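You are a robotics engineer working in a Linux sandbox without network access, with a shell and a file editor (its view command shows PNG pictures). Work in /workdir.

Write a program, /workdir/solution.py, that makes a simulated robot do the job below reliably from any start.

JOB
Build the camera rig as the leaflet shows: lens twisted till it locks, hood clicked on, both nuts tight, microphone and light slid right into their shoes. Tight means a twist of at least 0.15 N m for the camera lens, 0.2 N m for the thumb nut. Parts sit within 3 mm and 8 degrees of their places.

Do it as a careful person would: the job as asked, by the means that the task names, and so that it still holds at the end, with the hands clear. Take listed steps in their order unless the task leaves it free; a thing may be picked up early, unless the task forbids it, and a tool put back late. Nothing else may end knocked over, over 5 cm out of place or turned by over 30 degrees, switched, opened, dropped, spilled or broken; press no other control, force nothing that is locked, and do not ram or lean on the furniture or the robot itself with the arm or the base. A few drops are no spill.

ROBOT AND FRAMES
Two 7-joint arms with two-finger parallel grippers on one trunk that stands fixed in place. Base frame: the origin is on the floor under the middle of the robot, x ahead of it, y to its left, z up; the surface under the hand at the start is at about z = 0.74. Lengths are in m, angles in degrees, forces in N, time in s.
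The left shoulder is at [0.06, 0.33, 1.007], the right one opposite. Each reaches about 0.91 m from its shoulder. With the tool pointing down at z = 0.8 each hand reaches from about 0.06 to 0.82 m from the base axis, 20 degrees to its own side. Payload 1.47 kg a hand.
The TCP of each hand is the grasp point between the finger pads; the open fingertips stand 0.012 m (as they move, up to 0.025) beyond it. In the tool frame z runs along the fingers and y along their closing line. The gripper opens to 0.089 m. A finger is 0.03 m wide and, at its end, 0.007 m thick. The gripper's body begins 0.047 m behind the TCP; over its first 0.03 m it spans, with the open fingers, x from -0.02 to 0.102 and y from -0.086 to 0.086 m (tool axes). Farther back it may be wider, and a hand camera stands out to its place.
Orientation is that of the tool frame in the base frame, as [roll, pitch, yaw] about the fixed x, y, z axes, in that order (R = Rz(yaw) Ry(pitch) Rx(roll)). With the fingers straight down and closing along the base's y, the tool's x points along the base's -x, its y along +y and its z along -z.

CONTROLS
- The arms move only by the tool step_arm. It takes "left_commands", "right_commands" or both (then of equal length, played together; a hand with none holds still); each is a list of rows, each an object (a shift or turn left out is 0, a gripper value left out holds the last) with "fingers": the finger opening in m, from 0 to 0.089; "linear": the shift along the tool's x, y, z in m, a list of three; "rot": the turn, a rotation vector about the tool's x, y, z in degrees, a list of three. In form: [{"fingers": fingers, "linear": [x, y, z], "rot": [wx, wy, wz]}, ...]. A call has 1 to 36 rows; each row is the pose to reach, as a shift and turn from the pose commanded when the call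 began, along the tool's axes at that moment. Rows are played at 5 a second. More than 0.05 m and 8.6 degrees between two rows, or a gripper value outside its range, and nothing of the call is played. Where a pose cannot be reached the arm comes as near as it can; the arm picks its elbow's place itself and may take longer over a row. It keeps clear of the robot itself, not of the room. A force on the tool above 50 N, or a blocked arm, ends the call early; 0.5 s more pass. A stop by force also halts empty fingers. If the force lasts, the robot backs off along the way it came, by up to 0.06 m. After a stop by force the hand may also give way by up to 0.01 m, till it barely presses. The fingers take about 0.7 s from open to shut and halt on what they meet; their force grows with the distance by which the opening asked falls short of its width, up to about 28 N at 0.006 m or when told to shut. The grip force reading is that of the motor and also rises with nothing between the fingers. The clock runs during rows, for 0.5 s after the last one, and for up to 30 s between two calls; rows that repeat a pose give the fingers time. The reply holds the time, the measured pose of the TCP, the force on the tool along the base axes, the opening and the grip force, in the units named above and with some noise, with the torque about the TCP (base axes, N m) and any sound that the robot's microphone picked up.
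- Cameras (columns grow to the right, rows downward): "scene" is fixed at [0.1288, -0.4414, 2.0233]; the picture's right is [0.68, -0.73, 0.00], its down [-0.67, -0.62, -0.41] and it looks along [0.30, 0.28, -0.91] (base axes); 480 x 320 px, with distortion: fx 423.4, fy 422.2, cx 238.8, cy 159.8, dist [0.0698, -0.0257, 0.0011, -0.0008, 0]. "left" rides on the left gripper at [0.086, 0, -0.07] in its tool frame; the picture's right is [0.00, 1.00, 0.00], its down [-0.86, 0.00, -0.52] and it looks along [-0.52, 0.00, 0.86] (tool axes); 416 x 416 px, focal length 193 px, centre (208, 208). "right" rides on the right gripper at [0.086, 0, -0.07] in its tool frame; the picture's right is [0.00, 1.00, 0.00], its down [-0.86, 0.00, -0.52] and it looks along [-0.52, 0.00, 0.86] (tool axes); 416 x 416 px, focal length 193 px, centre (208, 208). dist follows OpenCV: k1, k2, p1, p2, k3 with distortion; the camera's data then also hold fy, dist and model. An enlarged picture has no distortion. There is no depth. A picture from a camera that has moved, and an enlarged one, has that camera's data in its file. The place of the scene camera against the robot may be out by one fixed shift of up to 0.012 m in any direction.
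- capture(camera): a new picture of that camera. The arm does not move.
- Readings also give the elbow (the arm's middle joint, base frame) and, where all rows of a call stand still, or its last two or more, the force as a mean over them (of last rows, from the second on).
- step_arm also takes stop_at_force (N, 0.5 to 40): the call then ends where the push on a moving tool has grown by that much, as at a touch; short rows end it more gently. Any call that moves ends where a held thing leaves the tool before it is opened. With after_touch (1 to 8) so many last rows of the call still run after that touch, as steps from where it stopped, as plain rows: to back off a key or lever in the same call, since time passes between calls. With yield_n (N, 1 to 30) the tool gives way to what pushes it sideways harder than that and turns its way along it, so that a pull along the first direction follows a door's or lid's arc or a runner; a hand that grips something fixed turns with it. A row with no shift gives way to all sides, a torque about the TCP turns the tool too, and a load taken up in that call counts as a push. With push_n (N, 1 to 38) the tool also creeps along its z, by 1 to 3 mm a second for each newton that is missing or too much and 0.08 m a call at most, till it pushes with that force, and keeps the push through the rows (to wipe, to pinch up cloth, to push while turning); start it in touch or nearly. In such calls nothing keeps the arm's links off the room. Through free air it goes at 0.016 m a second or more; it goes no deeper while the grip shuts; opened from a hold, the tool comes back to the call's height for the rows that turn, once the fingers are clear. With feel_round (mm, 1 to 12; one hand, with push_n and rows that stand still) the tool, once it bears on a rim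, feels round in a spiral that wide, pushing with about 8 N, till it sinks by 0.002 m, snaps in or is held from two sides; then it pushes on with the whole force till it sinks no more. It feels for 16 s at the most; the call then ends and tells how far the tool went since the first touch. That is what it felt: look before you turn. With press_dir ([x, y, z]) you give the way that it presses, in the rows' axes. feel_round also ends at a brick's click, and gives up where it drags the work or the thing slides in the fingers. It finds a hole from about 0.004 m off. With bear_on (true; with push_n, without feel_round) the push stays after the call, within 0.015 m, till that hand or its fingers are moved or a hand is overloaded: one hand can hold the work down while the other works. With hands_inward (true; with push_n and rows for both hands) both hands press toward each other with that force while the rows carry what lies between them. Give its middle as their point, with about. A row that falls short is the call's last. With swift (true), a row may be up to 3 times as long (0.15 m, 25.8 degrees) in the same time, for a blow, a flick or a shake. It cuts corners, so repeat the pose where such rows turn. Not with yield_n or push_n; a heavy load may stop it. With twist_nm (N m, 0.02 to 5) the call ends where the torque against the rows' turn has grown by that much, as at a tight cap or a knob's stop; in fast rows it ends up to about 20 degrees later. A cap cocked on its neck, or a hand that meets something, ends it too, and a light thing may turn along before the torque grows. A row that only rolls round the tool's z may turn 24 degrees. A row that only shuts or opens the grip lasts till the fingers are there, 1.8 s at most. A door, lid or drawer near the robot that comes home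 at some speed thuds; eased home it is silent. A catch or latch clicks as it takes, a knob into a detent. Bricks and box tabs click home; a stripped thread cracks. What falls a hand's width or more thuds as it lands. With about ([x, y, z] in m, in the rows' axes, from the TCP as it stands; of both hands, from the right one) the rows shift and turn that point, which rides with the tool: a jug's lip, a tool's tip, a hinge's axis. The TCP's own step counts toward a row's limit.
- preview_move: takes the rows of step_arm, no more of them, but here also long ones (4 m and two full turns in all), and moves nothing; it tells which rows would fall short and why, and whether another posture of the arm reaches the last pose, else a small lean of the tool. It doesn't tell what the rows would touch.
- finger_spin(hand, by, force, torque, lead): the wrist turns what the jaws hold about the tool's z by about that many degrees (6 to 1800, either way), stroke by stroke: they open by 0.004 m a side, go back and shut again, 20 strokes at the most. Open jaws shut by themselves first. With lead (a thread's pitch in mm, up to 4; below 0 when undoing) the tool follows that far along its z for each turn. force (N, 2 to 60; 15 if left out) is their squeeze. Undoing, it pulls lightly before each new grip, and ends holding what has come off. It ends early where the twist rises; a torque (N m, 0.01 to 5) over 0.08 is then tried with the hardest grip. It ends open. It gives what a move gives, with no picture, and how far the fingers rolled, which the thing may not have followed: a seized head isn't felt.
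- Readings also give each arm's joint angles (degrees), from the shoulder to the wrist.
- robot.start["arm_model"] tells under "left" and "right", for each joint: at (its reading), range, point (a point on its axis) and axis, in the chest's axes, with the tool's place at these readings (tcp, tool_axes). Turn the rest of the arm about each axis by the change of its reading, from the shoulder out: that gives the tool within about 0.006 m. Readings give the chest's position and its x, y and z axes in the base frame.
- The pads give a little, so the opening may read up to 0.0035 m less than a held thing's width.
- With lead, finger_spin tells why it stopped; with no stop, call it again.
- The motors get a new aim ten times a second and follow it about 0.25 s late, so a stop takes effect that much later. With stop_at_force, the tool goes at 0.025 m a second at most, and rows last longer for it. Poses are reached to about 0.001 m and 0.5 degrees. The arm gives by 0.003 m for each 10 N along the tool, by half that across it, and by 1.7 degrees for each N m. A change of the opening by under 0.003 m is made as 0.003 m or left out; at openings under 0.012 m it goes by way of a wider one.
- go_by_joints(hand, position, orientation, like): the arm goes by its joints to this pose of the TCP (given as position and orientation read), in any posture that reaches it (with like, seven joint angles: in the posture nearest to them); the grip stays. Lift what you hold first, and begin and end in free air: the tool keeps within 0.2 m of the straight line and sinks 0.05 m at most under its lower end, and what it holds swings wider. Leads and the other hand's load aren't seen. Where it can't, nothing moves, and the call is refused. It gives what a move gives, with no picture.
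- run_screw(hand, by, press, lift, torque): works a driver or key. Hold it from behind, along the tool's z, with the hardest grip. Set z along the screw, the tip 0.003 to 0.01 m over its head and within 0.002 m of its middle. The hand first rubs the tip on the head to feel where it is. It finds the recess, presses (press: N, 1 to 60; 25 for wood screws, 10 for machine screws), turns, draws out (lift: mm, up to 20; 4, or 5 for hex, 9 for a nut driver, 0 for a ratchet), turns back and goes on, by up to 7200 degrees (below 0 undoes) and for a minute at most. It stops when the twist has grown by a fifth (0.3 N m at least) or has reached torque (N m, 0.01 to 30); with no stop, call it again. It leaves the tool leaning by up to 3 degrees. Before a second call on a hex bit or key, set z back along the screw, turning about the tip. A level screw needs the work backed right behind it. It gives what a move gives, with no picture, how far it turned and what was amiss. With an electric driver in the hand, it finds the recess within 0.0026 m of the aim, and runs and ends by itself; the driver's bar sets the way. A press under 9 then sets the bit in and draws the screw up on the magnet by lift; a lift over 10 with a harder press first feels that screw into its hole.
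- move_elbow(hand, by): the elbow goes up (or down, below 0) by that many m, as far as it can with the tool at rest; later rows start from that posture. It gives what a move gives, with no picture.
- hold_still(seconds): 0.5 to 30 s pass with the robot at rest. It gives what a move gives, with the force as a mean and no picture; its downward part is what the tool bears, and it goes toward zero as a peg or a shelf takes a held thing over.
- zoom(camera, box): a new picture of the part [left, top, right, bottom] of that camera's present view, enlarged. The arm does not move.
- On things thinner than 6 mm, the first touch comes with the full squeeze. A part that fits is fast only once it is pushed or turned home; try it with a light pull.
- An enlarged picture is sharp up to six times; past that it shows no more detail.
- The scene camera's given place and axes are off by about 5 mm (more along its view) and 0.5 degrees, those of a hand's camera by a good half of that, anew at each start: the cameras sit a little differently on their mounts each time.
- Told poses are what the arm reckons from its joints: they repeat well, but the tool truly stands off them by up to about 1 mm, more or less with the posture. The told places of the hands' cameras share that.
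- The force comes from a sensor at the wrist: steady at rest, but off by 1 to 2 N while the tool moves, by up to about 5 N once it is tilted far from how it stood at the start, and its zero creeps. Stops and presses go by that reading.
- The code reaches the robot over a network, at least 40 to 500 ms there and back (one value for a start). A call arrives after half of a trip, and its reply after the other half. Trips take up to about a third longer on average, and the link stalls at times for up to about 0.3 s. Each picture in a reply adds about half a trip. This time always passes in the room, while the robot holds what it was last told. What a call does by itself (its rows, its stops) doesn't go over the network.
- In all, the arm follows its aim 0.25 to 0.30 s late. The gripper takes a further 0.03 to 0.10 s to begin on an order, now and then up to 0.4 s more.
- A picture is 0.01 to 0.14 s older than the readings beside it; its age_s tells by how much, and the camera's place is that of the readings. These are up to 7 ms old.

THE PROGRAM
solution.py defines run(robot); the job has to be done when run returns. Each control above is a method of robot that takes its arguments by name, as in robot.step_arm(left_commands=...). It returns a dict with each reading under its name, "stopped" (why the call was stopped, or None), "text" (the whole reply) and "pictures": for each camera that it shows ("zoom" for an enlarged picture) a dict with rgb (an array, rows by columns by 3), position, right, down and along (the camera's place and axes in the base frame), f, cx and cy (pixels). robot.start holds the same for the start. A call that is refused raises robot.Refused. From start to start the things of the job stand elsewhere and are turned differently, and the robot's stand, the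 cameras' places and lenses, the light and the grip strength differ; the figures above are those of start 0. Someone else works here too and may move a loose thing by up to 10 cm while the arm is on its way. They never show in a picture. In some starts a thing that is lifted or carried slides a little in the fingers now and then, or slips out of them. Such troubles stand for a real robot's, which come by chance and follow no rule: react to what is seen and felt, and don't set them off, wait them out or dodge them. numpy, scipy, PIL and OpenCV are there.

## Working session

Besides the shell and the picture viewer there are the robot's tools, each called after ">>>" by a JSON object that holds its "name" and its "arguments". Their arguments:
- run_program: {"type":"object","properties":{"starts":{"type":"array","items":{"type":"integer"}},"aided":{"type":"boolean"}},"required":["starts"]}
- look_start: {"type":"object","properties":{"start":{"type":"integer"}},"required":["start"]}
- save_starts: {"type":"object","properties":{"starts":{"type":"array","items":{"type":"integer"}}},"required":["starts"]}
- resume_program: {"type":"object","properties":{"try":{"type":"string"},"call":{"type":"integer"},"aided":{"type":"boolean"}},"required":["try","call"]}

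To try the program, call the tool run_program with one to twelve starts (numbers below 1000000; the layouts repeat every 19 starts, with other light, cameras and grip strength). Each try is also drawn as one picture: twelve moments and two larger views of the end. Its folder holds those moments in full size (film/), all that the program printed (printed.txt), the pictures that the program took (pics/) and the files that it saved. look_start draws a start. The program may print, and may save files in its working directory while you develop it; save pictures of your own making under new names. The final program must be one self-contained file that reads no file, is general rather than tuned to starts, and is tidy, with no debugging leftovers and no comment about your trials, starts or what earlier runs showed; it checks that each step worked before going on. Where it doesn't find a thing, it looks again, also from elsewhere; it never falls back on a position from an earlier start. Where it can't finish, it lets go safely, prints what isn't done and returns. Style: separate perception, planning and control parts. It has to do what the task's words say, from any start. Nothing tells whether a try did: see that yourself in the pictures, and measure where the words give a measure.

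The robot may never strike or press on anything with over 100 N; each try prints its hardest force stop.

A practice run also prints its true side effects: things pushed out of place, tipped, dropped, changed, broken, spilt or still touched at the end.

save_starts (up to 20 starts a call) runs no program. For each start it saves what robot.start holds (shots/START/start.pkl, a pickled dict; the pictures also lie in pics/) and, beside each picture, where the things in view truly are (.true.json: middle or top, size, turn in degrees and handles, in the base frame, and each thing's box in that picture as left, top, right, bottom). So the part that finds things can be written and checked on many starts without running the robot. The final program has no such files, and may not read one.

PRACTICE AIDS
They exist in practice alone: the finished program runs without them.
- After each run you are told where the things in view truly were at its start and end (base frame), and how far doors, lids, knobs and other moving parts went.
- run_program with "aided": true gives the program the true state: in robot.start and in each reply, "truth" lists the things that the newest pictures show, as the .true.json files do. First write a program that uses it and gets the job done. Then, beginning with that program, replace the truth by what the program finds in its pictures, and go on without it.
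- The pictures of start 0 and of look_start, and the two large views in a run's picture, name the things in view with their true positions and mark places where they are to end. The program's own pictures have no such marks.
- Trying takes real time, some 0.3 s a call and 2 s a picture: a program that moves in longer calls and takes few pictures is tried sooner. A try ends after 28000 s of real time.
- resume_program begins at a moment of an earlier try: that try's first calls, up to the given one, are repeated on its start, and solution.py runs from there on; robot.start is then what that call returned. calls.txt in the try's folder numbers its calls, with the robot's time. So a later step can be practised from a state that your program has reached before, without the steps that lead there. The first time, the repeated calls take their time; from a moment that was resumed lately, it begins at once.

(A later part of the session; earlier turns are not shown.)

```bash
cd /workdir && ls && wc -l src/* && cat src/00_head.py src/15_things.py
```

```text
build.py
dev
lib.py
log.txt
mont.py
pics
runs
shots
solution.py
src
start0
   113 src/00_head.py
   151 src/10_shape.py
   305 src/15_things.py
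   167 src/30_vision.py
   107 src/32_fit.py
   169 src/34_find.py
   111 src/36_eyes.py
    95 src/40_kin.py
   503 src/45_plan.py
   145 src/60_arms.py
   240 src/70_handle.py
   322 src/80_job.py
  2428 total
"""Builds the camera rig of the leaflet, step by step, with two arms and their hand cameras.

Parts of this file: geometry, models of the things, perception, planning, control, the job.
Lengths are in metres, angles in degrees, poses are 4 x 4 matrices.
"""
import contextlib
import functools
import itertools

import cv2
import numpy as np
from scipy import ndimage
from scipy.spatial import ConvexHull, cKDTree
from scipy.spatial.transform import Rotation

MM = 0.001
TABLE_Z = 0.74
EX, EY, EZ = np.eye(3)


class Trouble(Exception):
    """A step did not work as planned."""


class Refusal(Trouble):
    """The robot refused a call; nothing moved."""


# ======================================================================================
# Geometry
# ======================================================================================

def unit(v):
    v = np.asarray(v, float)
    return v / np.maximum(np.linalg.norm(v, axis=-1, keepdims=True), 1e-12)


def pose(rotation=None, position=None):
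    t = np.eye(4)
    if rotation is not None:
        t[:3, :3] = rotation
    if position is not None:
        t[:3, 3] = position
    return t


def shift(x=0.0, y=0.0, z=0.0):
    return pose(position=(x, y, z))


def turn(axis, degrees):
    return pose(cv2.Rodrigues(unit(axis) * np.radians(degrees))[0])


def turn_about(point, axis, degrees):
    return shift(*point) @ turn(axis, degrees) @ shift(*-np.asarray(point))


def inverse(t):
    return pose(t[:3, :3].T, -t[:3, :3].T @ t[:3, 3])


def apply(t, points):
    return np.asarray(points) @ t[:3, :3].T + t[:3, 3]


def rotation_vector(t):
    return Rotation.from_matrix(t[:3, :3]).as_rotvec(degrees=True)


def small_motion(v):
    """The pose for a shift v[:3] and a rotation vector v[3:] in radians."""
    return pose(cv2.Rodrigues(np.array(v[3:6], float))[0], v[:3])


def difference(a, b):
    """Distance and angle between two poses."""
    return np.linalg.norm(a[:3, 3] - b[:3, 3]), np.linalg.norm(rotation_vector(inverse(a) @ b))


def blend(a, b, s):
    step = Rotation.from_rotvec(s * rotation_vector(inverse(a) @ b), degrees=True).as_matrix()
    return pose(a[:3, :3] @ step, (1 - s) * a[:3, 3] + s * b[:3, 3])


def flat_pose(x, y, yaw, z=TABLE_Z):
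    return shift(x, y, z) @ turn(EZ, yaw)


def yaw_of(t):
    return np.degrees(np.arctan2(t[1, 0], t[0, 0]))


def wrap(angle, period=360.0):
    return (angle + period / 2) % period - period / 2


def frame(y_axis, z_axis, position=(0, 0, 0)):
    z = unit(z_axis)
    x = unit(np.cross(y_axis, z))
    return pose(np.column_stack([x, np.cross(z, x), z]), position)


def raised(t, height):
    return shift(z=height) @ t


def moved(t, vector):
    return shift(*vector) @ t


def angle_between(a, b):
    return np.degrees(np.arccos(np.clip(unit(a) @ unit(b), -1, 1)))


ALONG_X = pose(np.column_stack([EY, EZ, EX]))
ALONG_Y = pose(np.column_stack([EX, EZ, -EY]))
SIDES = (-1, 1)


def base_shape():
    s = Shape().paint("slate").box((-130, 130), (-52.5, 52.5), (1, 13), 2.6).paint("red")
    section = [(0, 13), (4, 13), (4, 21.75), (1.4, 21.75), (0, 18.55)]
    for y, half_x, half_y, arm in ((-17.5, 56.5, 22.5, 12), (32.5, 34.5, 11.5, 8)):
        for i, j in itertools.product(SIDES, SIDES):
            s.prism([(i * (half_x + u), z) for u, z in section], -y - j * (half_y - arm), -y - j * (half_y + 4), ALONG_Y)
            s.prism([(y + j * (half_y + u), z) for u, z in section], i * (half_x - arm), i * (half_x + 4), ALONG_X)
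    for i in SIDES:
        at = shift(i * 0.108, -0.0175)
        s.paint("metal").turned([(3.8, 13), (3.8, 105.2), (3, 106.8)], at=at).circle(3.8, 13, at).circle(3, 106.8, at)
    return s


def camera_shape():
    s = Shape().paint("metal").box((-56, 56), (-33, 33), (0, 44), 4)
    s.paint("dark").box((-56, 56), (-22.5, 10.5), (4, 44.1), seen=False)
    for y in (-22.5, 10.5):
        s.line((-52, y, 44.1), (52, y, 44.1))
    s.box((-9, 9), (-6, 6), (44, 44.4))
    for x, radius, height in ((-42, 4.6, 35), (-25, 7.5, 34.5), (36, 8.5, 34.5)):
        s.cylinder(radius, 33, height, at=shift(x * MM, 0, 0.022) @ turn(EX, -90))
    return s.paint("metal").cylinder(27, 44, 50, 20.3)


def lens_shape():
    s = Shape().paint("metal").cylinder(20, 0, 4.8)
    s.paint("dark").cylinder(27, 4.8, 40.8).turned([(27.4, 17.3), (27.4, 32.3)]).cylinder(24.4, 40.8, 46.5)
    s.paint("red").cylinder(27.1, 35.6, 37.6)
    return s.circle(23.2, 47.3).paint("glass").cylinder(17.9, 47.2, 47.4)


def hood_shape():
    return Shape().cylinder(28.95, 0, 21.8, 24.85)


def battery_shape():
    return Shape().paint("blue").box((-33.9, 33.9), (-10.9, 10.9), (0, 50), 2.7)


def grip_shape():
    s = Shape().paint("wood").turned([(14.1, 0), (16.1, 18.5), (16.85, 37), (16.1, 55.5), (14.1, 73.8)])
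    return s.circle(14.1, 0).circle(14.1, 73.8).circle(4.25, 0).circle(4.25, 73.8)


def bar_shape():
    s = Shape().paint("slate").box((-125, 125), (-25, 25), (0, 8.9), 0.65).paint("metal")
    for i in SIDES:
        s.circle(4.45, 0, shift(i * 0.108)).circle(4.45, 8.9, shift(i * 0.108))
        at = shift(i * 0.048)
        s.box((-14.6, 14.6), (20.4, 24.3), (8.9, 15.7), at=at)
        for k in SIDES:
            s.prism([(k * 14.6, -1), (k * 14.6, 20.4), (k * 6.8, 20.4), (k * 6.8, 3.2), (k * 8.8, -1)], 12.6, 15.7, at)
            s.box((k * 10.6, k * 14.6), (-1, 20.4), (8.9, 12.6), seen=False, at=at)
            s.line((k * 14.6, -1, 8.9), (k * 14.6, 20.4, 8.9), at=at)
    return s


def nut_shape():
    return Shape().paint("red").cylinder(13.45, 0, 13.8).circle(4.15, 0).circle(4.15, 13.8)


def foot_shape(y):
    outline = [(-10, y - 10), (10, y - 10), (10, y + 8.5), (8.5, y + 10), (-8.5, y + 10), (-10, y + 8.5)]
    return Shape().prism(outline, 0, 3).box((-6, 6), (y - 7.3, y + 7.3), (3, 13.4))


def microphone_shape():
    at = shift(z=0.0233) @ turn(EX, -90)
    s = foot_shape(3.3).cylinder(9.9, 7.35, 39.1, at=at).paint("red").cylinder(10, 12.1, 15.4, at=at)
    foam = [(6.55, -38.9), (9.75, -38), (12.1, -35.7), (12.95, -32.5), (12.95, 5.3), (12.5, 6.7), (11.6, 7.35)]
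    return s.paint("foam").turned(foam, at=at)


def light_shape():
    s = foot_shape(-0.3).box((-34.9, 34.9), (-4.3, 11.6), (13.2, 59.8), 1.7)
    s.paint("panel").box((-30.3, 30.3), (-4.5, -4.3), (17, 58)).paint("dark")
    s.box((-34.9, 34.9), (-11.9, -4.3), (13.2, 17))
    for i in SIDES:
        s.box((i * 31.8, i * 34.9), (-11.9, -4.3), (17, 51.6)).box((i * 28.2, i * 31.8), (-11.9, -8.9), (17, 49.6))
    return s


def filter_shape():
    plate = [(-28, 0), (28, 0), (30.9, 2.9), (30.9, 43.6), (-30.9, 43.6), (-30.9, 2.9)]
    return Shape().paint("amber").prism(plate, -1.6, 1.6, ALONG_Y).box((-11.6, 11.6), (-1.6, 1.6), (43.6, 59.4))


def filter_in_block_shape():
    return filter_shape().paint("wood").box((-42, 42), (-18, 18), (-4, 14), seen=False)


def finger_tip(gap):
    """How far the fingertips stand beyond the TCP at an opening."""
    return np.sqrt(0.055 ** 2 - (gap / 2 - 0.008935) ** 2) - 0.030039


def gripper_boxes(gap):
    """The +y half of the gripper as boxes in the tool frame: x, y and z spans and a margin, in mm."""
    g, t = gap / 2 / MM, finger_tip(gap) / MM
    return [((-16, 16), (g, g + 6.5), (t - 42, t - 3), 1), ((-13, 13), (g, g + 6.5), (t - 3, t), 1),
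            ((-8, 8), (g + 6, g + 13), (t - 45, t - 9), 1.5), ((-14, 14), (g, g + 20), (t - 60, t - 42), 3),
            ((-8, 8), (g, g + 32), (t - 72, t - 52), 4), ((-8, 8), (min(g, 14), g + 44), (t - 104, t - 64), 5),
            ((-24, 24), (0, 51), (-80, -47), 5), ((-38, 38), (0, 51), (-150, -80), 6),
            ((-57, -33), (0, 16), (-122, -84), 6), ((70, 106), (0, 14), (-105, -66), 6),
            ((30, 90), (0, 14), (-135, -95), 6), ((-42, 42), (0, 42), (-290, -150), 8)]


@functools.cache
def gripper_shape(gap):
    s = Shape()
    for (xs, ys, zs, _), side in itertools.product(gripper_boxes(gap)[:7], SIDES):
        s.box(xs, side * np.array(ys), zs, seen=False)
    return s


class Pinch:
    """A pair of opposite faces to take a thing by; in mm.

    The fingertips pass the middle by one of the depths. The cost marks pinches that hold less well. The
    tool may come from the angles round the pinch's axis, and lean across it.
    """

    def __init__(self, middle, axis, width, depths, cost=0.0, angles=range(-165, 181, 15), leans=(0,)):
        self.middle, self.axis, self.width = np.array(middle) * MM, axis, width * MM
        self.depths, self.cost, self.angles, self.leans = np.array(depths) * MM, cost, angles, leans


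class Kind:
    """A kind of part: its shape, its pinches, its symmetry about z, and the ways it can rest.

    The first rest is the one it is laid out in: raised by its holder, if it has one, which may hide some of it.
    """

    def __init__(self, shape, pinches, fold=1, tipped=(), holder=0.0, with_holder=None):
        self.shape, self.pinches, self.fold = shape, pinches, fold
        self.holder, self.with_holder = holder, with_holder
        self.round = fold > 2
        self.cloud = shape.cloud
        corners = np.vstack(shape.solids)
        self.middle = (corners.min(0) + corners.max(0)) / 2
        self.radius = np.linalg.norm(corners - self.middle, axis=1).max()
        self.twins = [turn(EZ, 360 * k / fold) for k in range(fold)]
        self.rests = [shift(z=holder)]
        for axis, degrees in tipped:
            rest = turn(axis, degrees) @ shift(*-self.middle)
            self.rests.append(raised(rest, -apply(rest, corners)[:, 2].min()))

    def shape_at(self, resting):
        return self.with_holder if self.with_holder and resting[2, 2] > 0.9 else self.shape


def make_kinds():
    return {
        "base": Kind(base_shape(), [Pinch((0, 30.5, 17), EX, 77, (3.4,))]),
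        "battery": Kind(battery_shape(), [Pinch((0, 0, 34), EY, 22, (8,)), Pinch((0, 0, 34), EX, 68, (8,), 0.5),
                                          Pinch((0, 0, 25), EX, 68, (2, 7), 1), Pinch((0, 0, 25), EZ, 50, (7,), 1)],
                        2, [(EX, 90), (EY, 90)]),
        "camera": Kind(camera_shape(), [Pinch((5.5, 0, 26), EY, 66, (12,)), Pinch((-45, 19, 22), EZ, 44, (11,)),
                                        Pinch((45, 19, 22), EZ, 44, (11,)), Pinch((-45, -19, 22), EZ, 44, (11,), 1),
                                        Pinch((45, -19, 22), EZ, 44, (11,), 1)],
                       1, [(EX, 90), (EX, -90), (EX, 180), (EY, 90), (EY, -90)]),
        "lens": Kind(lens_shape(), [Pinch((0, 0, 27), EY, 54, (12, 7))], 12, [(EX, 90), (EX, 180)]),
        "hood": Kind(hood_shape(), [Pinch((0, 0, 14), EY, 58, (9, 6, 2.5))], 12, [(EX, 90)]),
        "grip": Kind(grip_shape(), [Pinch((0, 0, 42), EY, 32, (11, 8))], 12, [(EX, 90)]),
        "bar": Kind(bar_shape(), [Pinch((0, 0, 4.5), EY, 50, (2.5,), 2)]
                    + [Pinch((x, 0, 4.5), EY, 50, (7.5, 5), abs(x) / 40, range(-30, 31, 15), (0, -8, 8, -15, 15))
                       for x in (0, -24, 24, -48, 48)],
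                    1, [(EX, 0), (EX, 180)], 0.014),
        "nut": Kind(nut_shape(), [Pinch((0, 0, 8), EY, 27, (4.5,))], 12, [(EX, 90)]),
        "microphone": Kind(microphone_shape(), [Pinch((0, -6, 23.3), EX, 26, (9, 4))], 1, [(EY, 95), (EY, -95)]),
        "light": Kind(light_shape(), [Pinch((0, 0, 30), EX, 70, (13, 4, -6)), Pinch((0, 3.6, 46), EY, 16, (8,), 1)],
                      1, [(EX, 90), (EX, -90), (EY, 90), (EY, -90), (EX, 180)]),
        "filter": Kind(filter_shape(), [Pinch((0, 0, 53), EY, 3.2, (6.5,)), Pinch((0, 0, 53), EX, 23.2, (6.5,), 1.5)],
                       2, [(EX, 90)], 0.004, filter_in_block_shape()),
    }


class Thing:
    """One part and what is known of it.

    Its seat is its place on its host, the part that takes it. Its carrier is the hand that holds it, the
    host it is fitted to, or None on the table; local is its pose on that carrier.
    """

    def __init__(self, name, kind, host=None, seat=None):
        self.name, self.kind, self.host, self.seat = name, kind, host, seat
        self.carrier, self.local, self.width = None, np.eye(4), None
        self.found, self.last_seen = False, None

    @property
    def pose(self):
        return self.local if self.carrier is None else self.carrier.pose @ self.local

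    @property
    def fitted(self):
        return isinstance(self.carrier, Thing)

    @property
    def shape(self):
        return self.kind.shape if self.carrier else self.kind.shape_at(self.local)

    @property
    def known(self):
        return self.carrier.known if self.fitted else self.found

    def lose(self):
        self.last_seen = self.middle()
        self.local, self.carrier, self.found = self.pose, None, False

    def take(self, hand, where):
        self.put(where, hand)
        self.width = hand.gap

    def put(self, where, carrier=None):
        self.carrier, self.found = carrier, True
        self.local = where if carrier is None else inverse(carrier.pose) @ where

    def depth(self):
        return self.carrier.depth() + 1 if self.fitted else 0

    def middle(self):
        return apply(self.pose, self.kind.middle)

    def cloud(self):
        return apply(self.pose, self.shape.cloud)

    def surroundings(self):
        return self.middle() + 1.15 * (self.cloud() - self.middle()) + 0.012 * unit(self.cloud() - self.middle())

    def goal(self):
        return self.host.pose @ self.seat


class Hand:
    """One arm's last readings. aim is the pose it was last told, mount the told place of its camera in the
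    tool frame, and flaw how the camera truly sits against that."""

    def __init__(self, name):
        self.name, self.side = name, 1 if name == "left" else -1
        self.pose = self.aim = self.joints = self.gap = self.force = self.torque = self.mount = self.other = None
        self.flaw = np.eye(4)

    def moment(self, point, axis):
        """The torque on the hand about an axis through a point."""
        return (self.torque + np.cross(self.pose[:3, 3] - point, self.force)) @ axis


class World:
    """All that is known: hands, parts, points on other things (clutter) and points of bare table.

    On the base, x runs along it and -y is the lens side.
    """

    def __init__(self):
        self.hands = left, right = Hand("left"), Hand("right")
        left.other, right.other = right, left
        self.clutter, self.bare = np.zeros((0, 3)), np.zeros((0, 2))
        kinds, self.things = make_kinds(), {}
        for name, host, seat in [
                ("base", None, None),
                ("battery", "base", shift(0, 0.0325, 0.013)),
                ("camera", "base", shift(0, 0.0045, 0.046) @ turn(EX, 90)),
                ("lens", "camera", shift(z=0.0452)),
                ("hood", "lens", shift(z=0.041)),
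                ("left grip", "base", shift(-0.108, -0.0175, 0.013)),
                ("right grip", "base", shift(0.108, -0.0175, 0.013)),
                ("bar", "base", shift(0, -0.0175, 0.087)),
                ("left nut", "base", shift(-0.108, -0.0175, 0.096)),
                ("right nut", "base", shift(0.108, -0.0175, 0.096)),
                ("microphone", "bar", shift(-0.048, 0.0071, 0.009)),
                ("light", "bar", shift(0.048, 0.0107, 0.009)),
                ("filter", "light", shift(0, -0.0065, 0.017))]:
            self.things[name] = Thing(name, kinds[name.split()[-1]], self.things.get(host), seat)
        self.base = self.things["base"]

    def known(self):
        return [thing for thing in self.things.values() if thing.known]

    def lost(self):
        return [thing for thing in self.things.values() if not thing.known and not thing.fitted]

    def loose(self):
        return [thing for thing in self.known() if thing.carrier is None]

    def riders(self, host):
        """All that is fitted to a thing, or to that again."""
        direct = [thing for thing in self.things.values() if thing.carrier is host]
        return direct + [rider for thing in direct for rider in self.riders(thing)]

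    def load(self, hand):
        return next((thing for thing in self.things.values() if thing.carrier is hand), None)

    def pair_up(self):
        """Of two loose parts alike, the one farther left is to go left."""
        for kind in ("grip", "nut"):
            left, right = self.things["left " + kind], self.things["right " + kind]
            if left in self.loose() and right in self.loose() and left.middle()[1] < right.middle()[1]:
                left.local, right.local = right.local, left.local
```

```bash
cd /workdir && cat src/80_job.py
```

```text
# ======================================================================================
# Control: joining parts
# ======================================================================================

class Fitter(Handler):
    """Joins a part to the rig, in one of the ways that the leaflet shows, and checks the joint."""

    LENS_TWIST, NUT_TWIST = 0.28, 0.35
    SPIRAL = [0.55 * MM * np.sqrt(k) * np.array([np.cos(2.4 * k), np.sin(2.4 * k)]) for k in (0, *range(3, 18))]
    CAMERA_HOLDS = tuple(Pinch((x, 19, 22), EZ, 44, (14, 8)) for x in (-45, 45))

    def __init__(self, robot):
        super().__init__(robot)
        self.watching = False

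    # ---- lining up

    def views_of(self, thing, hand):
        """Pictures of a part and its seat by the hand at work, and by the other one if it is watching."""
        area = np.vstack([thing.surroundings(), apply(thing.goal(), thing.kind.cloud), thing.host.cloud()])
        views = [self.eyes.look(h, area) for h in ((hand, hand.other) if self.watching else (hand,))]
        if not self.eyes.locate_rig(views):
            self.doubt_rig = True
            raise Trouble("the base does not show where it was")
        return views

    def sight(self, thing):
        """Measures a held part and the rig in the same pictures."""
        self.check_load(thing.carrier)
        if not self.eyes.locate_held(self.views_of(thing, thing.carrier), thing):
            raise Trouble(f"the {thing.name} does not show in the fingers")

    def post_watch(self, thing, busy):
        """Brings the free hand's camera to a place from which it sees the work from another side."""
        reach = self.planner.lookout(thing.carrier.other, thing, busy)
        if reach:
            self.enter(reach, 1, alone=False)
        self.watching = reach is not None

    @contextlib.contextmanager
    def lined_up(self, thing):
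        """Brings a part just before its seat; gives the hand and its poses for moves in the seat's frame.

        After trouble, the hand leaves by the way it came.
        """
        site = rig_site(thing)
        place = self.bring(thing, site)
        hand, way = place.hand, site.way

        def tool(move):
            return thing.goal() @ move @ place.twin @ inverse(thing.local)

        self.carry(place, [tool(move) for move in way])
        self.post_watch(thing, [tool(way[1]), tool(way[-1]), tool(way[-1]) @ shift(z=-0.06), place.poses[0]])
        self.sight(thing)
        self.arms.glide(hand, [tool(way[0])], stride=0.01)
        outside = hand.aim
        try:
            self.arms.touch(hand, tool(way[1]), 4)
            self.sight(thing)
            self.arms.settle(hand, tool(way[1]))
            yield hand, tool
        except Trouble:
            if thing.carrier is hand:
                self.arms.touch(hand, outside, 8, 0.005)
            else:
                self.withdraw(hand)
            raise

    @contextlib.contextmanager
    def steadied(self, hand, thing, pinches, busy):
        """Has a hand hold a fitted part still while the other hand works at the busy poses."""
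        reach = self.planner.steadying(hand, thing, pinches, busy)
        if not reach:
            raise Trouble(f"the {thing.name} can't be held still")
        self.enter(reach, 1, alone=False)
        self.close_in(hand, reach.poses[-1])
        self.grip(thing, hand, reach.grasp)
        self.watching = True
        try:
            yield
        finally:
            self.watching = False
            self.withdraw(hand)
            self.rise(hand)

    # ---- pushing and checking

    def slide_home(self, thing, hand, target, force=5):
        """Moves a part straight into a loose seat till it bears there; on the rim, it feels for the way in."""
        direction, start, free = unit(target[:3, 3] - hand.aim[:3, 3]), hand.aim, hand.force
        for search in (3, 3, 5, None):
            short = (target - hand.pose)[:3, 3] @ direction
            touched = self.arms.touch(hand, moved(hand.aim, (max(short, 0) + 0.007) * direction), force)
            self.check_load(hand)
            short = (target - hand.pose)[:3, 3] @ direction
            if -0.004 < short < 0.002 and (touched or (free - hand.force) @ direction > 1.5):
                return
            if short < 0 or not search:
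                break
            self.arms.press(hand, direction, 8, feel_round=search)
            self.arms.relax(hand, free)
        self.arms.touch(hand, start, 8)
        raise Trouble(f"the {thing.name} did not go into its place")

    def tap_in(self, thing, hand, tool):
        """Eases a part into a bore that can't take a firm push; after each tap on the rim it tries beside that."""
        for aside in self.SPIRAL:
            self.arms.settle(hand, tool(shift(*aside, 0.008)))
            outside = hand.aim
            self.arms.touch(hand, moved(outside, -0.012 * thing.goal()[:3, 2]), 2.5, 0.001)
            self.check_load(hand)
            print("face", (inverse(thing.goal()) @ thing.pose)[:3, 3] * 1000, hand.force)
            if (inverse(thing.goal()) @ thing.pose)[2, 3] < 0.0022:
                return
            self.arms.glide(hand, [outside], stride=0.002)
        raise Trouble(f"the {thing.name} did not go into its place")

    def shove(self, hand, direction, free, limit, step):
        """Pushes step by step, giving way sideways, till a catch is heard or the push reaches a limit."""
        for _ in range(20):
            load = hand.force - free
            if self.arms.heard("snap", "click") or -load @ direction > limit:
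                break
            self.arms.nudge(hand, step * direction + 0.2 * MM * (load - (load @ direction) * direction))

    def confirm(self, thing, hand):
        """Checks in pictures that a part sits in its place."""
        offset = self.eyes.misplacement(self.views_of(thing, hand), thing)
        if offset is None or offset[0] > 3 * MM or offset[1] > 8:
            print("CONFIRM FAILED", thing.name, offset)

    # ---- the kinds of joint

    def drop_in(self, thing):
        """Lowers a part into its brackets or over the posts."""
        with self.lined_up(thing) as (hand, tool):
            free = hand.force
            self.slide_home(thing, hand, tool(np.eye(4)))
            self.arms.relax(hand, free * (1, 1, 0))
            self.let_go(thing, hand, thing.host)
        self.confirm(thing, hand)

    def twist_on(self, lens):
        """Pushes the lens into the mount and turns it clockwise, stroke by stroke, till it is tight."""
        with self.lined_up(lens) as (hand, tool):
            self.tap_in(lens, hand, tool)
            centre, axis, start = lens.pose[:3, 3], lens.pose[:3, 2], hand.aim
            for _ in range(6):
                if self.twist(hand, centre, axis):
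                    break
                if lens.carrier is hand and not self.holds_fast(hand, axis):
                    raise Trouble("the lens did not catch in its mount")
                lens.put(lens.goal(), lens.host)
                self.arms.set_fingers(hand, lens.width + 0.01)
                self.arms.glide(hand, [start], sweep=5)
                self.arms.set_fingers(hand, 0)
            else:
                raise Trouble("the lens did not lock")
            self.let_go(lens, hand, lens.host)
        self.confirm(lens, hand)

    def twist(self, hand, centre, axis):
        """One clockwise stroke about an axis, slow where the torque rises; tells whether it came tight."""
        def turn_by(degrees):
            self.arms.play(hand, [turn_about(centre, axis, -degrees) @ hand.aim] * 4)
            print("twist", degrees, hand.moment(centre, axis), hand.force)
            return hand.moment(centre, axis)

        slack = turn_by(0)
        stroke = [turn_about(centre, axis, -degrees) @ hand.aim for degrees in range(2, 41, 2)]
        if not self.arms.play(hand, stroke + stroke[-1:] * 2, twist_nm=0.15):
            return False
        return any(turn_by(1.5) - slack > self.LENS_TWIST for _ in range(10))

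    def holds_fast(self, hand, direction):
        """Tries a joint with a light pull."""
        before = hand.force
        self.arms.nudge(hand, 0.003 * direction)
        pull = (before - hand.force) @ direction
        print("pull", pull, hand.force)
        self.arms.nudge(hand, -0.003 * direction)
        return pull > 1.0

    def click_on(self, hood):
        """Pushes the hood onto the lens till it clicks, while the other hand holds the camera."""
        with self.lined_up(hood) as (hand, tool):
            with self.steadied(hand.other, self.world.things["camera"], self.CAMERA_HOLDS, [tool(np.eye(4))]):
                self.sight(hood)
                self.arms.settle(hand, tool(shift(z=0.009)))
                free, inward = hand.force, -hood.goal()[:3, 2]
                self.slide_home(hood, hand, tool(shift(z=0.001)))
                self.shove(hand, inward, free, 32, 0.003)
                clicked = self.arms.heard("snap", "click")
                self.arms.relax(hand, free)
                if not clicked and not self.holds_fast(hand, -inward):
                    raise Trouble("the hood did not click")
                self.let_go(hood, hand, hood.host)
        self.confirm(hood, hand)

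    def screw_on(self, nut):
        """Sets a nut on its post's thread and spins it down tight."""
        with self.lined_up(nut) as (hand, tool):
            self.slide_home(nut, hand, tool(shift(z=0.007)), 4)
            nut.put(nut.goal(), nut.host)
            for _ in range(6):
                if self.arms.spin(hand, 900, self.NUT_TWIST, 1.15):
                    break
                self.arms.settle(hand, moved(hand.aim, (nut.pose - hand.aim)[:3, 3] * (1, 1, 0)))
            else:
                raise Trouble(f"the {nut.name} did not come tight")
            self.back_off(hand)
        self.confirm(nut, hand)

    def slide_in(self, thing):
        """Sets a foot on the bar, toe first, and slides it along that into its shoe, up to the stop.

        If it won't enter, it is left standing on the bar, which sets it straight for the next try.
        """
        with self.lined_up(thing) as (hand, tool):
            free, along = hand.force, thing.goal()[:3, 1]
            for aside in (0, 0.0015, -0.0015):
                start = shift(aside, -0.0235, 0) @ turn_about((0, 0.01, 0), EX, -1)
                self.arms.settle(hand, tool(raised(start, 0.004)))
                if not self.arms.touch(hand, tool(raised(start, -0.005)), 2, 0.002):
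                    raise Trouble(f"the {thing.name} did not meet the bar")
                self.arms.nudge(hand, -0.0006 * EZ)
                mouth = hand.aim
                self.arms.touch(hand, moved(mouth, 0.029 * along), 5, 0.002)
                self.shove(hand, along, free, 4.5, 0.0015)
                short = (tool(np.eye(4)) - hand.pose)[:3, 3] @ along
                self.arms.relax(hand, free)
                self.check_load(hand)
                if abs(short) < 0.003:
                    break
                self.arms.touch(hand, mouth, 6, 0.003)
            else:
                self.arms.touch(hand, tool(shift(0, -0.0225, 0)), 6, 0.002)
                self.let_go(thing, hand)
                thing.put(thing.goal() @ shift(0, -0.0225, 0))
                raise Trouble(f"the {thing.name} did not go into its shoe")
            self.let_go(thing, hand, thing.host)
        self.confirm(thing, hand)

    def slot_in(self, thing):
        """Lays the filter against the light's face and slides it down that into the slot."""
        with self.lined_up(thing) as (hand, tool):
            self.arms.touch(hand, tool(shift(0, -0.003, 0.0375)), 4, 0.002)
            self.arms.touch(hand, tool(shift(0, 0.002, 0.0375)), 1.5, 0.001)
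            print("face", (inverse(thing.goal()) @ thing.pose)[:3, 3] * 1000, hand.force)
            self.slide_home(thing, hand, raised(hand.aim, (tool(np.eye(4)) - hand.aim)[2, 3]), 4)
            self.let_go(thing, hand, thing.host)
        self.confirm(thing, hand)


# ======================================================================================
# The job
# ======================================================================================

class Builder(Fitter):
    """The steps of the leaflet."""

    TRIES = 6

    def attempt(self, step, thing):
        """Does a step, and tries it again after trouble."""
        self.world.pair_up()
        for _ in range(self.TRIES):
            try:
                for load in map(self.world.load, self.world.hands):
                    if load not in (None, thing):
                        self.set_aside(load)
                for needed in (self.world.base, thing):
                    if not needed.known:
                        self.find(needed)
                return step(thing)
            except Trouble as trouble:
                print(f"{thing.name}: {trouble}")
                self.recover()
        raise Trouble(f"the {thing.name} could not be dealt with")

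    def recover(self):
        if self.last_reach:
            self.planner.shunned.append((self.last_reach.hand, self.last_reach.poses[-1]))
        for hand in self.world.hands:
            with contextlib.suppress(Trouble):
                self.check_load(hand)
            with contextlib.suppress(Trouble):
                if not self.world.load(hand) and hand.pose[2, 3] < GATE_Z - 0.1:
                    self.withdraw(hand)
                self.rise(hand)

    def face_base(self, base):
        """Turns the base round if its lens side faces away."""
        if base.pose[0, 1] < 0 or base.carrier:
            if not base.carrier:
                self.turned = base.pose @ turn(EZ, 180)
            self.set_down(base, table_site(self.turned))

    def make_way(self, _):
        """Sets aside the parts that would hinder the work, or that the growing rig would hem in."""
        for listing in (self.planner.in_the_way, self.planner.hemmed_in):
            for thing in listing():
                with contextlib.suppress(Trouble):
                    self.attempt(self.set_aside, thing)

    def steps(self):
        things = self.world.things
        return [(step, things[name]) for step, name in [
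            (self.face_base, "base"), (self.drop_in, "battery"), (self.drop_in, "camera"), (self.make_way, "base"),
            (self.twist_on, "lens"), (self.click_on, "hood"), (self.drop_in, "left grip"), (self.drop_in, "right grip"),
            (self.drop_in, "bar"), (self.screw_on, "left nut"), (self.screw_on, "right nut"),
            (self.slide_in, "microphone"), (self.slide_in, "light"), (self.slot_in, "filter")]]


def run(robot):
    builder = Builder(robot)
    builder.survey()
    for step, thing in builder.steps():
        builder.attempt(step, thing)
```

```bash
cd /workdir && cat src/60_arms.py src/70_handle.py
```

```text
# ======================================================================================
# Control: the arms
# ======================================================================================

class Arms:
    """The robot's calls, in poses of the base frame; every reply updates the hands."""

    def __init__(self, robot, hands):
        self.robot, self.hands = robot, hands
        self.read(robot.start)
        for hand in hands:
            hand.aim = hand.pose

    def read(self, reading):
        self.reading = reading
        for hand in self.hands:
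            rotation = Rotation.from_euler("xyz", reading[hand.name + "_orientation"], degrees=True)
            hand.pose = pose(rotation.as_matrix(), reading[hand.name + "_position"])
            hand.joints = np.array(reading[hand.name + "_joint angles"], float)
            hand.gap = float(np.clip(reading[hand.name + "_finger_gap"], 0, 0.089))
            hand.force = np.array(reading.get(hand.name + "_mean force", reading[hand.name + "_force"]))
            hand.torque = np.array(reading[hand.name + "_ft_torque"])

    def heard(self, *sounds):
        lines = [line for line in self.reading["text"].split("\n") if line.startswith("heard")]
        return any(sound in line for sound in sounds for line in lines)

    def call(self, control, **arguments):
        try:
            self.read(getattr(self.robot, control)(**arguments))
        except self.robot.Refused as refusal:
            raise Refusal(f"{control} was refused: {refusal}") from refusal
        stopped = self.reading["stopped"]
        for words, meaning in (("passed its limit", "a hand ran into something"), ("left the tool", "it slipped")):
            if words in (stopped or ""):
                for hand in self.hands:
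                    hand.aim = hand.pose
                raise Trouble(meaning)
        return stopped

    @staticmethod
    def rows(hand, poses):
        return [{"linear": step[:3, 3].tolist(), "rot": rotation_vector(step).tolist()}
                for step in (inverse(hand.aim) @ p for p in poses)]

    def can_follow(self, hand, poses):
        """Whether the arm, from its present posture, reaches all along a way."""
        with contextlib.suppress(self.robot.Refused):
            reply = self.robot.preview_move(**{hand.name + "_commands": self.rows(hand, poses)})
            return "every row is in reach" in reply["text"]
        return False

    def play(self, hand, poses, fingers=None, **options):
        """Plays one row for each pose; gives why the call stopped, or None."""
        start, rows = hand.aim, self.rows(hand, poses)
        if fingers is not None:
            rows[0]["fingers"] = float(fingers)
        stopped = self.call("step_arm", **{hand.name + "_commands": rows}, **options)
        if stopped and "row's line" in stopped:
            line = [blend(a, b, s) for a, b in zip([start] + poses, poses) for s in np.linspace(0, 1, 9)]
            hand.aim = min(line, key=lambda p: np.dot(difference(p, hand.pose), (1, MM)))
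        elif stopped or "push_n" in options or "out of reach" in self.reading["text"]:
            hand.aim = hand.pose
        else:
            hand.aim = poses[-1]
        return stopped

    def follow(self, hand, poses, stride=0.025, sweep=6.0, fingers=None, **options):
        """Goes along straight lines through the poses, by so many metres and degrees a row at most."""
        rows = []
        for a, b in zip([hand.aim] + poses, poses):
            n = int(max(np.array(difference(a, b)) / (stride, sweep))) + 1
            rows += [blend(a, b, (k + 1) / n) for k in range(n)]
        rows.append(rows[-1])
        for k in range(0, len(rows), 34):
            stopped = self.play(hand, rows[k:k + 34], fingers, **options)
            if stopped:
                return stopped
        return None

    def glide(self, hand, poses, **options):
        """A move through free air, which has to arrive."""
        stopped = self.follow(hand, poses, **options)
        if not stopped and np.any(np.greater(difference(hand.pose, poses[-1]), (2 * MM, 1))):
            hand.aim = hand.pose
            stopped = self.follow(hand, poses[-1:], **options)
        distance, angle = difference(hand.pose, poses[-1])
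        if stopped or distance > 4 * MM or angle > 3:
            hand.aim = hand.pose
            raise Trouble(f"the {hand.name} hand did not get to its pose ({stopped or 'it fell short'})")

    def settle(self, hand, target):
        """Goes to a pose close by as exactly as the arm can."""
        aim = target
        for _ in range(3):
            self.play(hand, [aim] * 2)
            distance, angle = difference(hand.pose, target)
            if distance < 0.5 * MM and angle < 0.3:
                return
            aim = aim @ blend(np.eye(4), inverse(hand.pose) @ target, 0.7)

    def touch(self, hand, target, force, stride=0.004, **options):
        """Goes toward a pose till the push has grown by the force; tells whether it touched."""
        return bool(self.follow(hand, [target], stride, stop_at_force=force, **options))

    def swing(self, hand, target, joints):
        """Goes to a pose by the joints, into the posture given."""
        angles = Rotation.from_matrix(target[:3, :3]).as_euler("xyz", degrees=True)
        stopped = self.call("go_by_joints", hand=hand.name, position=target[:3, 3].tolist(),
                            orientation=angles.tolist(), like=joints.tolist())
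        arrived = not stopped and difference(hand.pose, target)[0] < 4 * MM
        hand.aim = target if arrived else hand.pose
        if not arrived:
            raise Trouble(f"the {hand.name} arm did not get to its pose ({stopped or 'it fell short'})")

    def set_fingers(self, hand, gap):
        self.play(hand, [hand.aim], gap)

    def press(self, hand, direction, force, **options):
        """Presses along a direction of the base frame, standing still."""
        way = hand.aim[:3, :3].T @ direction
        return self.play(hand, [hand.aim] * 5, push_n=force, press_dir=way.tolist(), **options)

    def nudge(self, hand, step):
        """Shifts the aim by a short step and reads the force at rest."""
        aim = moved(hand.aim, step)
        self.play(hand, [blend(hand.aim, aim, 0.5)] + [aim] * 4)

    def relax(self, hand, free):
        """Gives way till the force is as it was in free air, so that the hand won't spring when it lets go."""
        for _ in range(4):
            load = hand.force - free
            if np.linalg.norm(load) < 2.5:
                break
            self.nudge(hand, 0.45 * MM * load)
        if difference(hand.aim, hand.pose)[0] > 3 * MM:
            hand.aim = hand.pose

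    def spin(self, hand, degrees, torque, lead):
        """Turns what the jaws hold about the tool's z, stroke by stroke; tells whether it came tight."""
        stopped = self.call("finger_spin", hand=hand.name, by=degrees, torque=torque, lead=lead)
        hand.aim = hand.pose
        return "rose to the torque" in (stopped or "")


# ======================================================================================
# Control: looking for things, taking them and carrying them
# ======================================================================================

class Handler:
    """Moves the hands about and brings things from where they lie to where they are wanted."""

    def __init__(self, robot):
        self.world = World()
        self.arms = Arms(robot, self.world.hands)
        self.eyes = Eyes(robot, self.world)
        self.planner = Planner(self.world, robot.start)
        self.last_reach = None

    # ---- moving about

    def rise(self, hand):
        """Lifts a hand from where it is into free air, as far as its posture lets it."""
        if hand.pose[2, 3] < GATE_Z - 0.01:
            clear = raised(hand.aim, np.clip(0.86 - hand.aim[2, 3], 0.01, 0.09))
            self.arms.follow(hand, [clear, self.planner.gate(hand, clear)], stride=0.02)
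            self.check_load(hand)

    def back_off(self, hand, distance=0.06):
        self.arms.glide(hand, [hand.aim @ shift(z=-distance)], stride=0.012)

    def withdraw(self, hand):
        """Opens an unladen hand a little and draws it back from whatever it is at."""
        self.arms.set_fingers(hand, min(hand.gap + 0.01, WIDEST))
        self.back_off(hand)

    def travel(self, reach):
        """Takes a hand to the gate of a reach, by way of its home or a middle posture where need be."""
        hand = reach.hand
        self.rise(hand)
        if np.abs(hand.joints - reach.joints).max() < 8 and difference(hand.aim, reach.poses[0])[0] < MM:
            return
        for route in self.planner.routes(reach):
            try:
                for tool, joints in route:
                    self.arms.swing(hand, tool, joints)
            except Refusal:
                continue
            return self.check_load(hand)
        raise Trouble(f"there is no free way for the {hand.name} arm")

    def park(self, hand):
        self.travel(self.planner.homes[hand])

    def make_room(self, hand):
        """Sends the other hand home; where this one is in its way, it goes home first."""
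        try:
            self.park(hand.other)
        except Trouble:
            self.park(hand)
            self.park(hand.other)

    def enter(self, reach, count, alone=True):
        """Takes a hand to the gate of a reach and on through so many of its poses."""
        hand, self.last_reach = reach.hand, reach
        if alone:
            self.make_room(hand)
        self.travel(reach)
        self.arms.glide(hand, reach.poses[:count + 1], stride=0.02, fingers=None if self.world.load(hand) else reach.gap)

    def carry(self, reach, inward):
        """Takes a laden hand to the first of some poses: low over the things if it can, else by the reach's gate."""
        hand, self.last_reach = reach.hand, reach
        self.make_room(hand)
        ways = self.planner.low_ways(hand, inward[0])
        way = next((way for way in ways if self.arms.can_follow(hand, way + inward[1:])), None)
        if not way:
            self.travel(reach)
        self.arms.glide(hand, way or inward[:1], stride=0.02)
        self.check_load(hand)

    def check_load(self, hand):
        thing = self.world.load(hand)
        if thing and hand.gap < 0.5 * thing.width:
            thing.lose()
            raise Trouble(f"the {thing.name} slipped out of the fingers")

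    # ---- looking for things

    def scan(self, near=None):
        """Views of the table from above by the free hands: all of it, or the part near a point."""
        views = []
        for hand in self.world.hands:
            for reach in self.planner.stations(hand, near) if not self.world.load(hand) else ():
                self.make_room(hand)
                self.travel(reach)
                if hand.gap < WIDEST - 0.005:
                    self.arms.set_fingers(hand, WIDEST)
                views.append(self.eyes.look(hand))
        return views

    def calibrate(self):
        base, views = self.world.base, []
        for hand in self.world.hands[::-1]:
            self.make_room(hand)
            for reach in self.planner.calibration_tour(hand):
                self.travel(reach)
                views.append(self.eyes.look(hand, base.cloud()))
        return self.eyes.calibrate(views)

    def survey(self):
        """Finds all the parts and the room round them, and measures the hands' cameras on the base."""
        world = self.world
        for _ in range(3):
            views = self.scan()
            self.eyes.search(Chart(views), [world.base], 1)
            if world.base.known and self.calibrate():
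                break
            world.base.lose()
        else:
            raise Trouble("the base was not found")
        chart = Chart(views)
        self.eyes.search(chart, world.lost(), 1)
        world.clutter, world.bare = chart.room(world.known())

    def find(self, thing):
        """Looks for a lost thing near its last place, then all over the table."""
        for near in (thing.last_seen, None):
            views = self.scan(near)
            for other in self.world.loose():
                if self.eyes.missed(views, other):
                    other.lose()
            self.eyes.search(Chart(views), self.world.lost())
            if thing.known:
                return
        raise Trouble(f"the {thing.name} was not found")

    # ---- taking and passing

    def grip(self, thing, hand, grasp):
        """Shuts the fingers on a thing and checks that it is between them."""
        self.arms.set_fingers(hand, 0)
        if abs(hand.gap - grasp.width) > min(0.005, 0.6 * grasp.width):
            self.arms.set_fingers(hand, grasp.opening(0.016))
            self.back_off(hand)
            raise Trouble(f"the fingers did not close on the {thing.name} as expected")

    def close_in(self, hand, tool):
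        """The last stretch to a grasp; it ends at a touch."""
        self.arms.touch(hand, tool, 6, 0.005)
        if difference(hand.pose, tool)[0] > 0.004:
            self.back_off(hand, 0.05)
            raise Trouble("a finger touched something on its way in")

    def pick(self, thing, reach):
        hand, planned = reach.hand, thing.pose
        self.enter(reach, 1)
        for back in (0.04, 0):
            if not self.eyes.locate([self.eyes.look(hand, thing.surroundings())], thing):
                thing.lose()
                raise Trouble(f"the {thing.name} is not where it was")
            tool = thing.pose @ inverse(planned) @ reach.poses[-1]
            if not self.planner.still_fits(reach, tool):
                raise Trouble(f"the {thing.name} lies otherwise than planned")
            if back:
                self.arms.glide(hand, [tool @ shift(z=-0.085), tool @ shift(z=-back)], stride=0.01)
        self.close_in(hand, tool)
        self.grip(thing, hand, reach.grasp)
        thing.take(hand, tool @ inverse(reach.grasp.tool))
        self.arms.glide(hand, [raised(hand.aim, 0.03)], stride=0.008)
        self.check_load(hand)

    def inspect_held(self, thing):
        """Measures how a thing lies in its hand."""
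        hand = thing.carrier
        if not self.eyes.locate_held([self.eyes.look(hand, thing.surroundings())], thing):
            raise Trouble(f"the {thing.name} does not show in the fingers")

    def hand_over(self, thing, give, take):
        giver, taker = give.hand, take.hand
        self.carry(give, give.poses[-1:])
        self.inspect_held(thing)
        self.enter(take, 1, alone=False)
        views = [self.eyes.look(hand, thing.surroundings()) for hand in (taker, giver)]
        seen = self.eyes.locate_held(views, thing)
        tool = thing.pose @ take.grasp.tool
        if not seen or clearance(tool, take.gap, gripper_cloud(giver.pose, giver.gap), False) < -0.002:
            raise Trouble(f"the {thing.name} does not lie right for the other hand")
        self.arms.glide(taker, [tool @ shift(z=-0.1), tool @ shift(z=-0.045)], stride=0.012)
        self.close_in(taker, tool)
        self.grip(thing, taker, take.grasp)
        self.arms.set_fingers(giver, give.gap)
        thing.take(taker, tool @ inverse(take.grasp.tool))
        self.back_off(giver, 0.12)

    def bring(self, thing, site, plan=None):
        """Gets a thing into a hand that can take it to a site; gives that hand's reach."""
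        for _ in range(4):
            plan = plan or self.planner.transfer(thing, site)
            if not plan:
                self.set_aside(thing, site)
                continue
            (pick, meeting, place), plan = plan, None
            if pick:
                self.pick(thing, pick)
            if meeting:
                self.hand_over(thing, *meeting)
            self.inspect_held(thing)
            if np.all(np.less(difference(inverse(thing.local), place.grasp.tool), (0.008, 12))):
                return place
        raise Trouble(f"there is no way to bring the {thing.name} to its place")

    # ---- setting down

    def let_go(self, thing, hand, host=None):
        self.arms.set_fingers(hand, min(thing.width + self.planner.RELEASE_ROOM, WIDEST))
        thing.put(thing.goal() if host else thing.pose, host)
        self.back_off(hand)

    def set_down(self, thing, site, plan=None):
        """Stands a thing on the table, lowering it till the table bears it."""
        place = self.bring(thing, site, plan)
        hand = place.hand
        tools = site.tools(Grasp(inverse(thing.local), thing.width), place.twin)
        self.carry(place, tools)
        weight = max(-hand.force[2], 0)
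        for _ in range(3):
            self.arms.touch(hand, raised(tools[-1], -0.006), weight + 3)
            self.check_load(hand)
            if hand.pose[2, 3] < tools[-1][2, 3] + 0.004:
                break
        self.let_go(thing, hand)
        thing.put(site.seat @ place.twin)
        if not self.eyes.locate([self.eyes.look(hand, thing.surroundings())], thing):
            thing.lose()
            raise Trouble(f"the {thing.name} did not stay where it was set down")

    def set_aside(self, thing, onward=None):
        """Moves a thing to a free spot, from which it can go on to a site if one is given."""
        found = self.planner.stopover(thing, onward)
        if not found:
            raise Trouble(f"there is no place to set the {thing.name} down")
        self.set_down(thing, *found)
```

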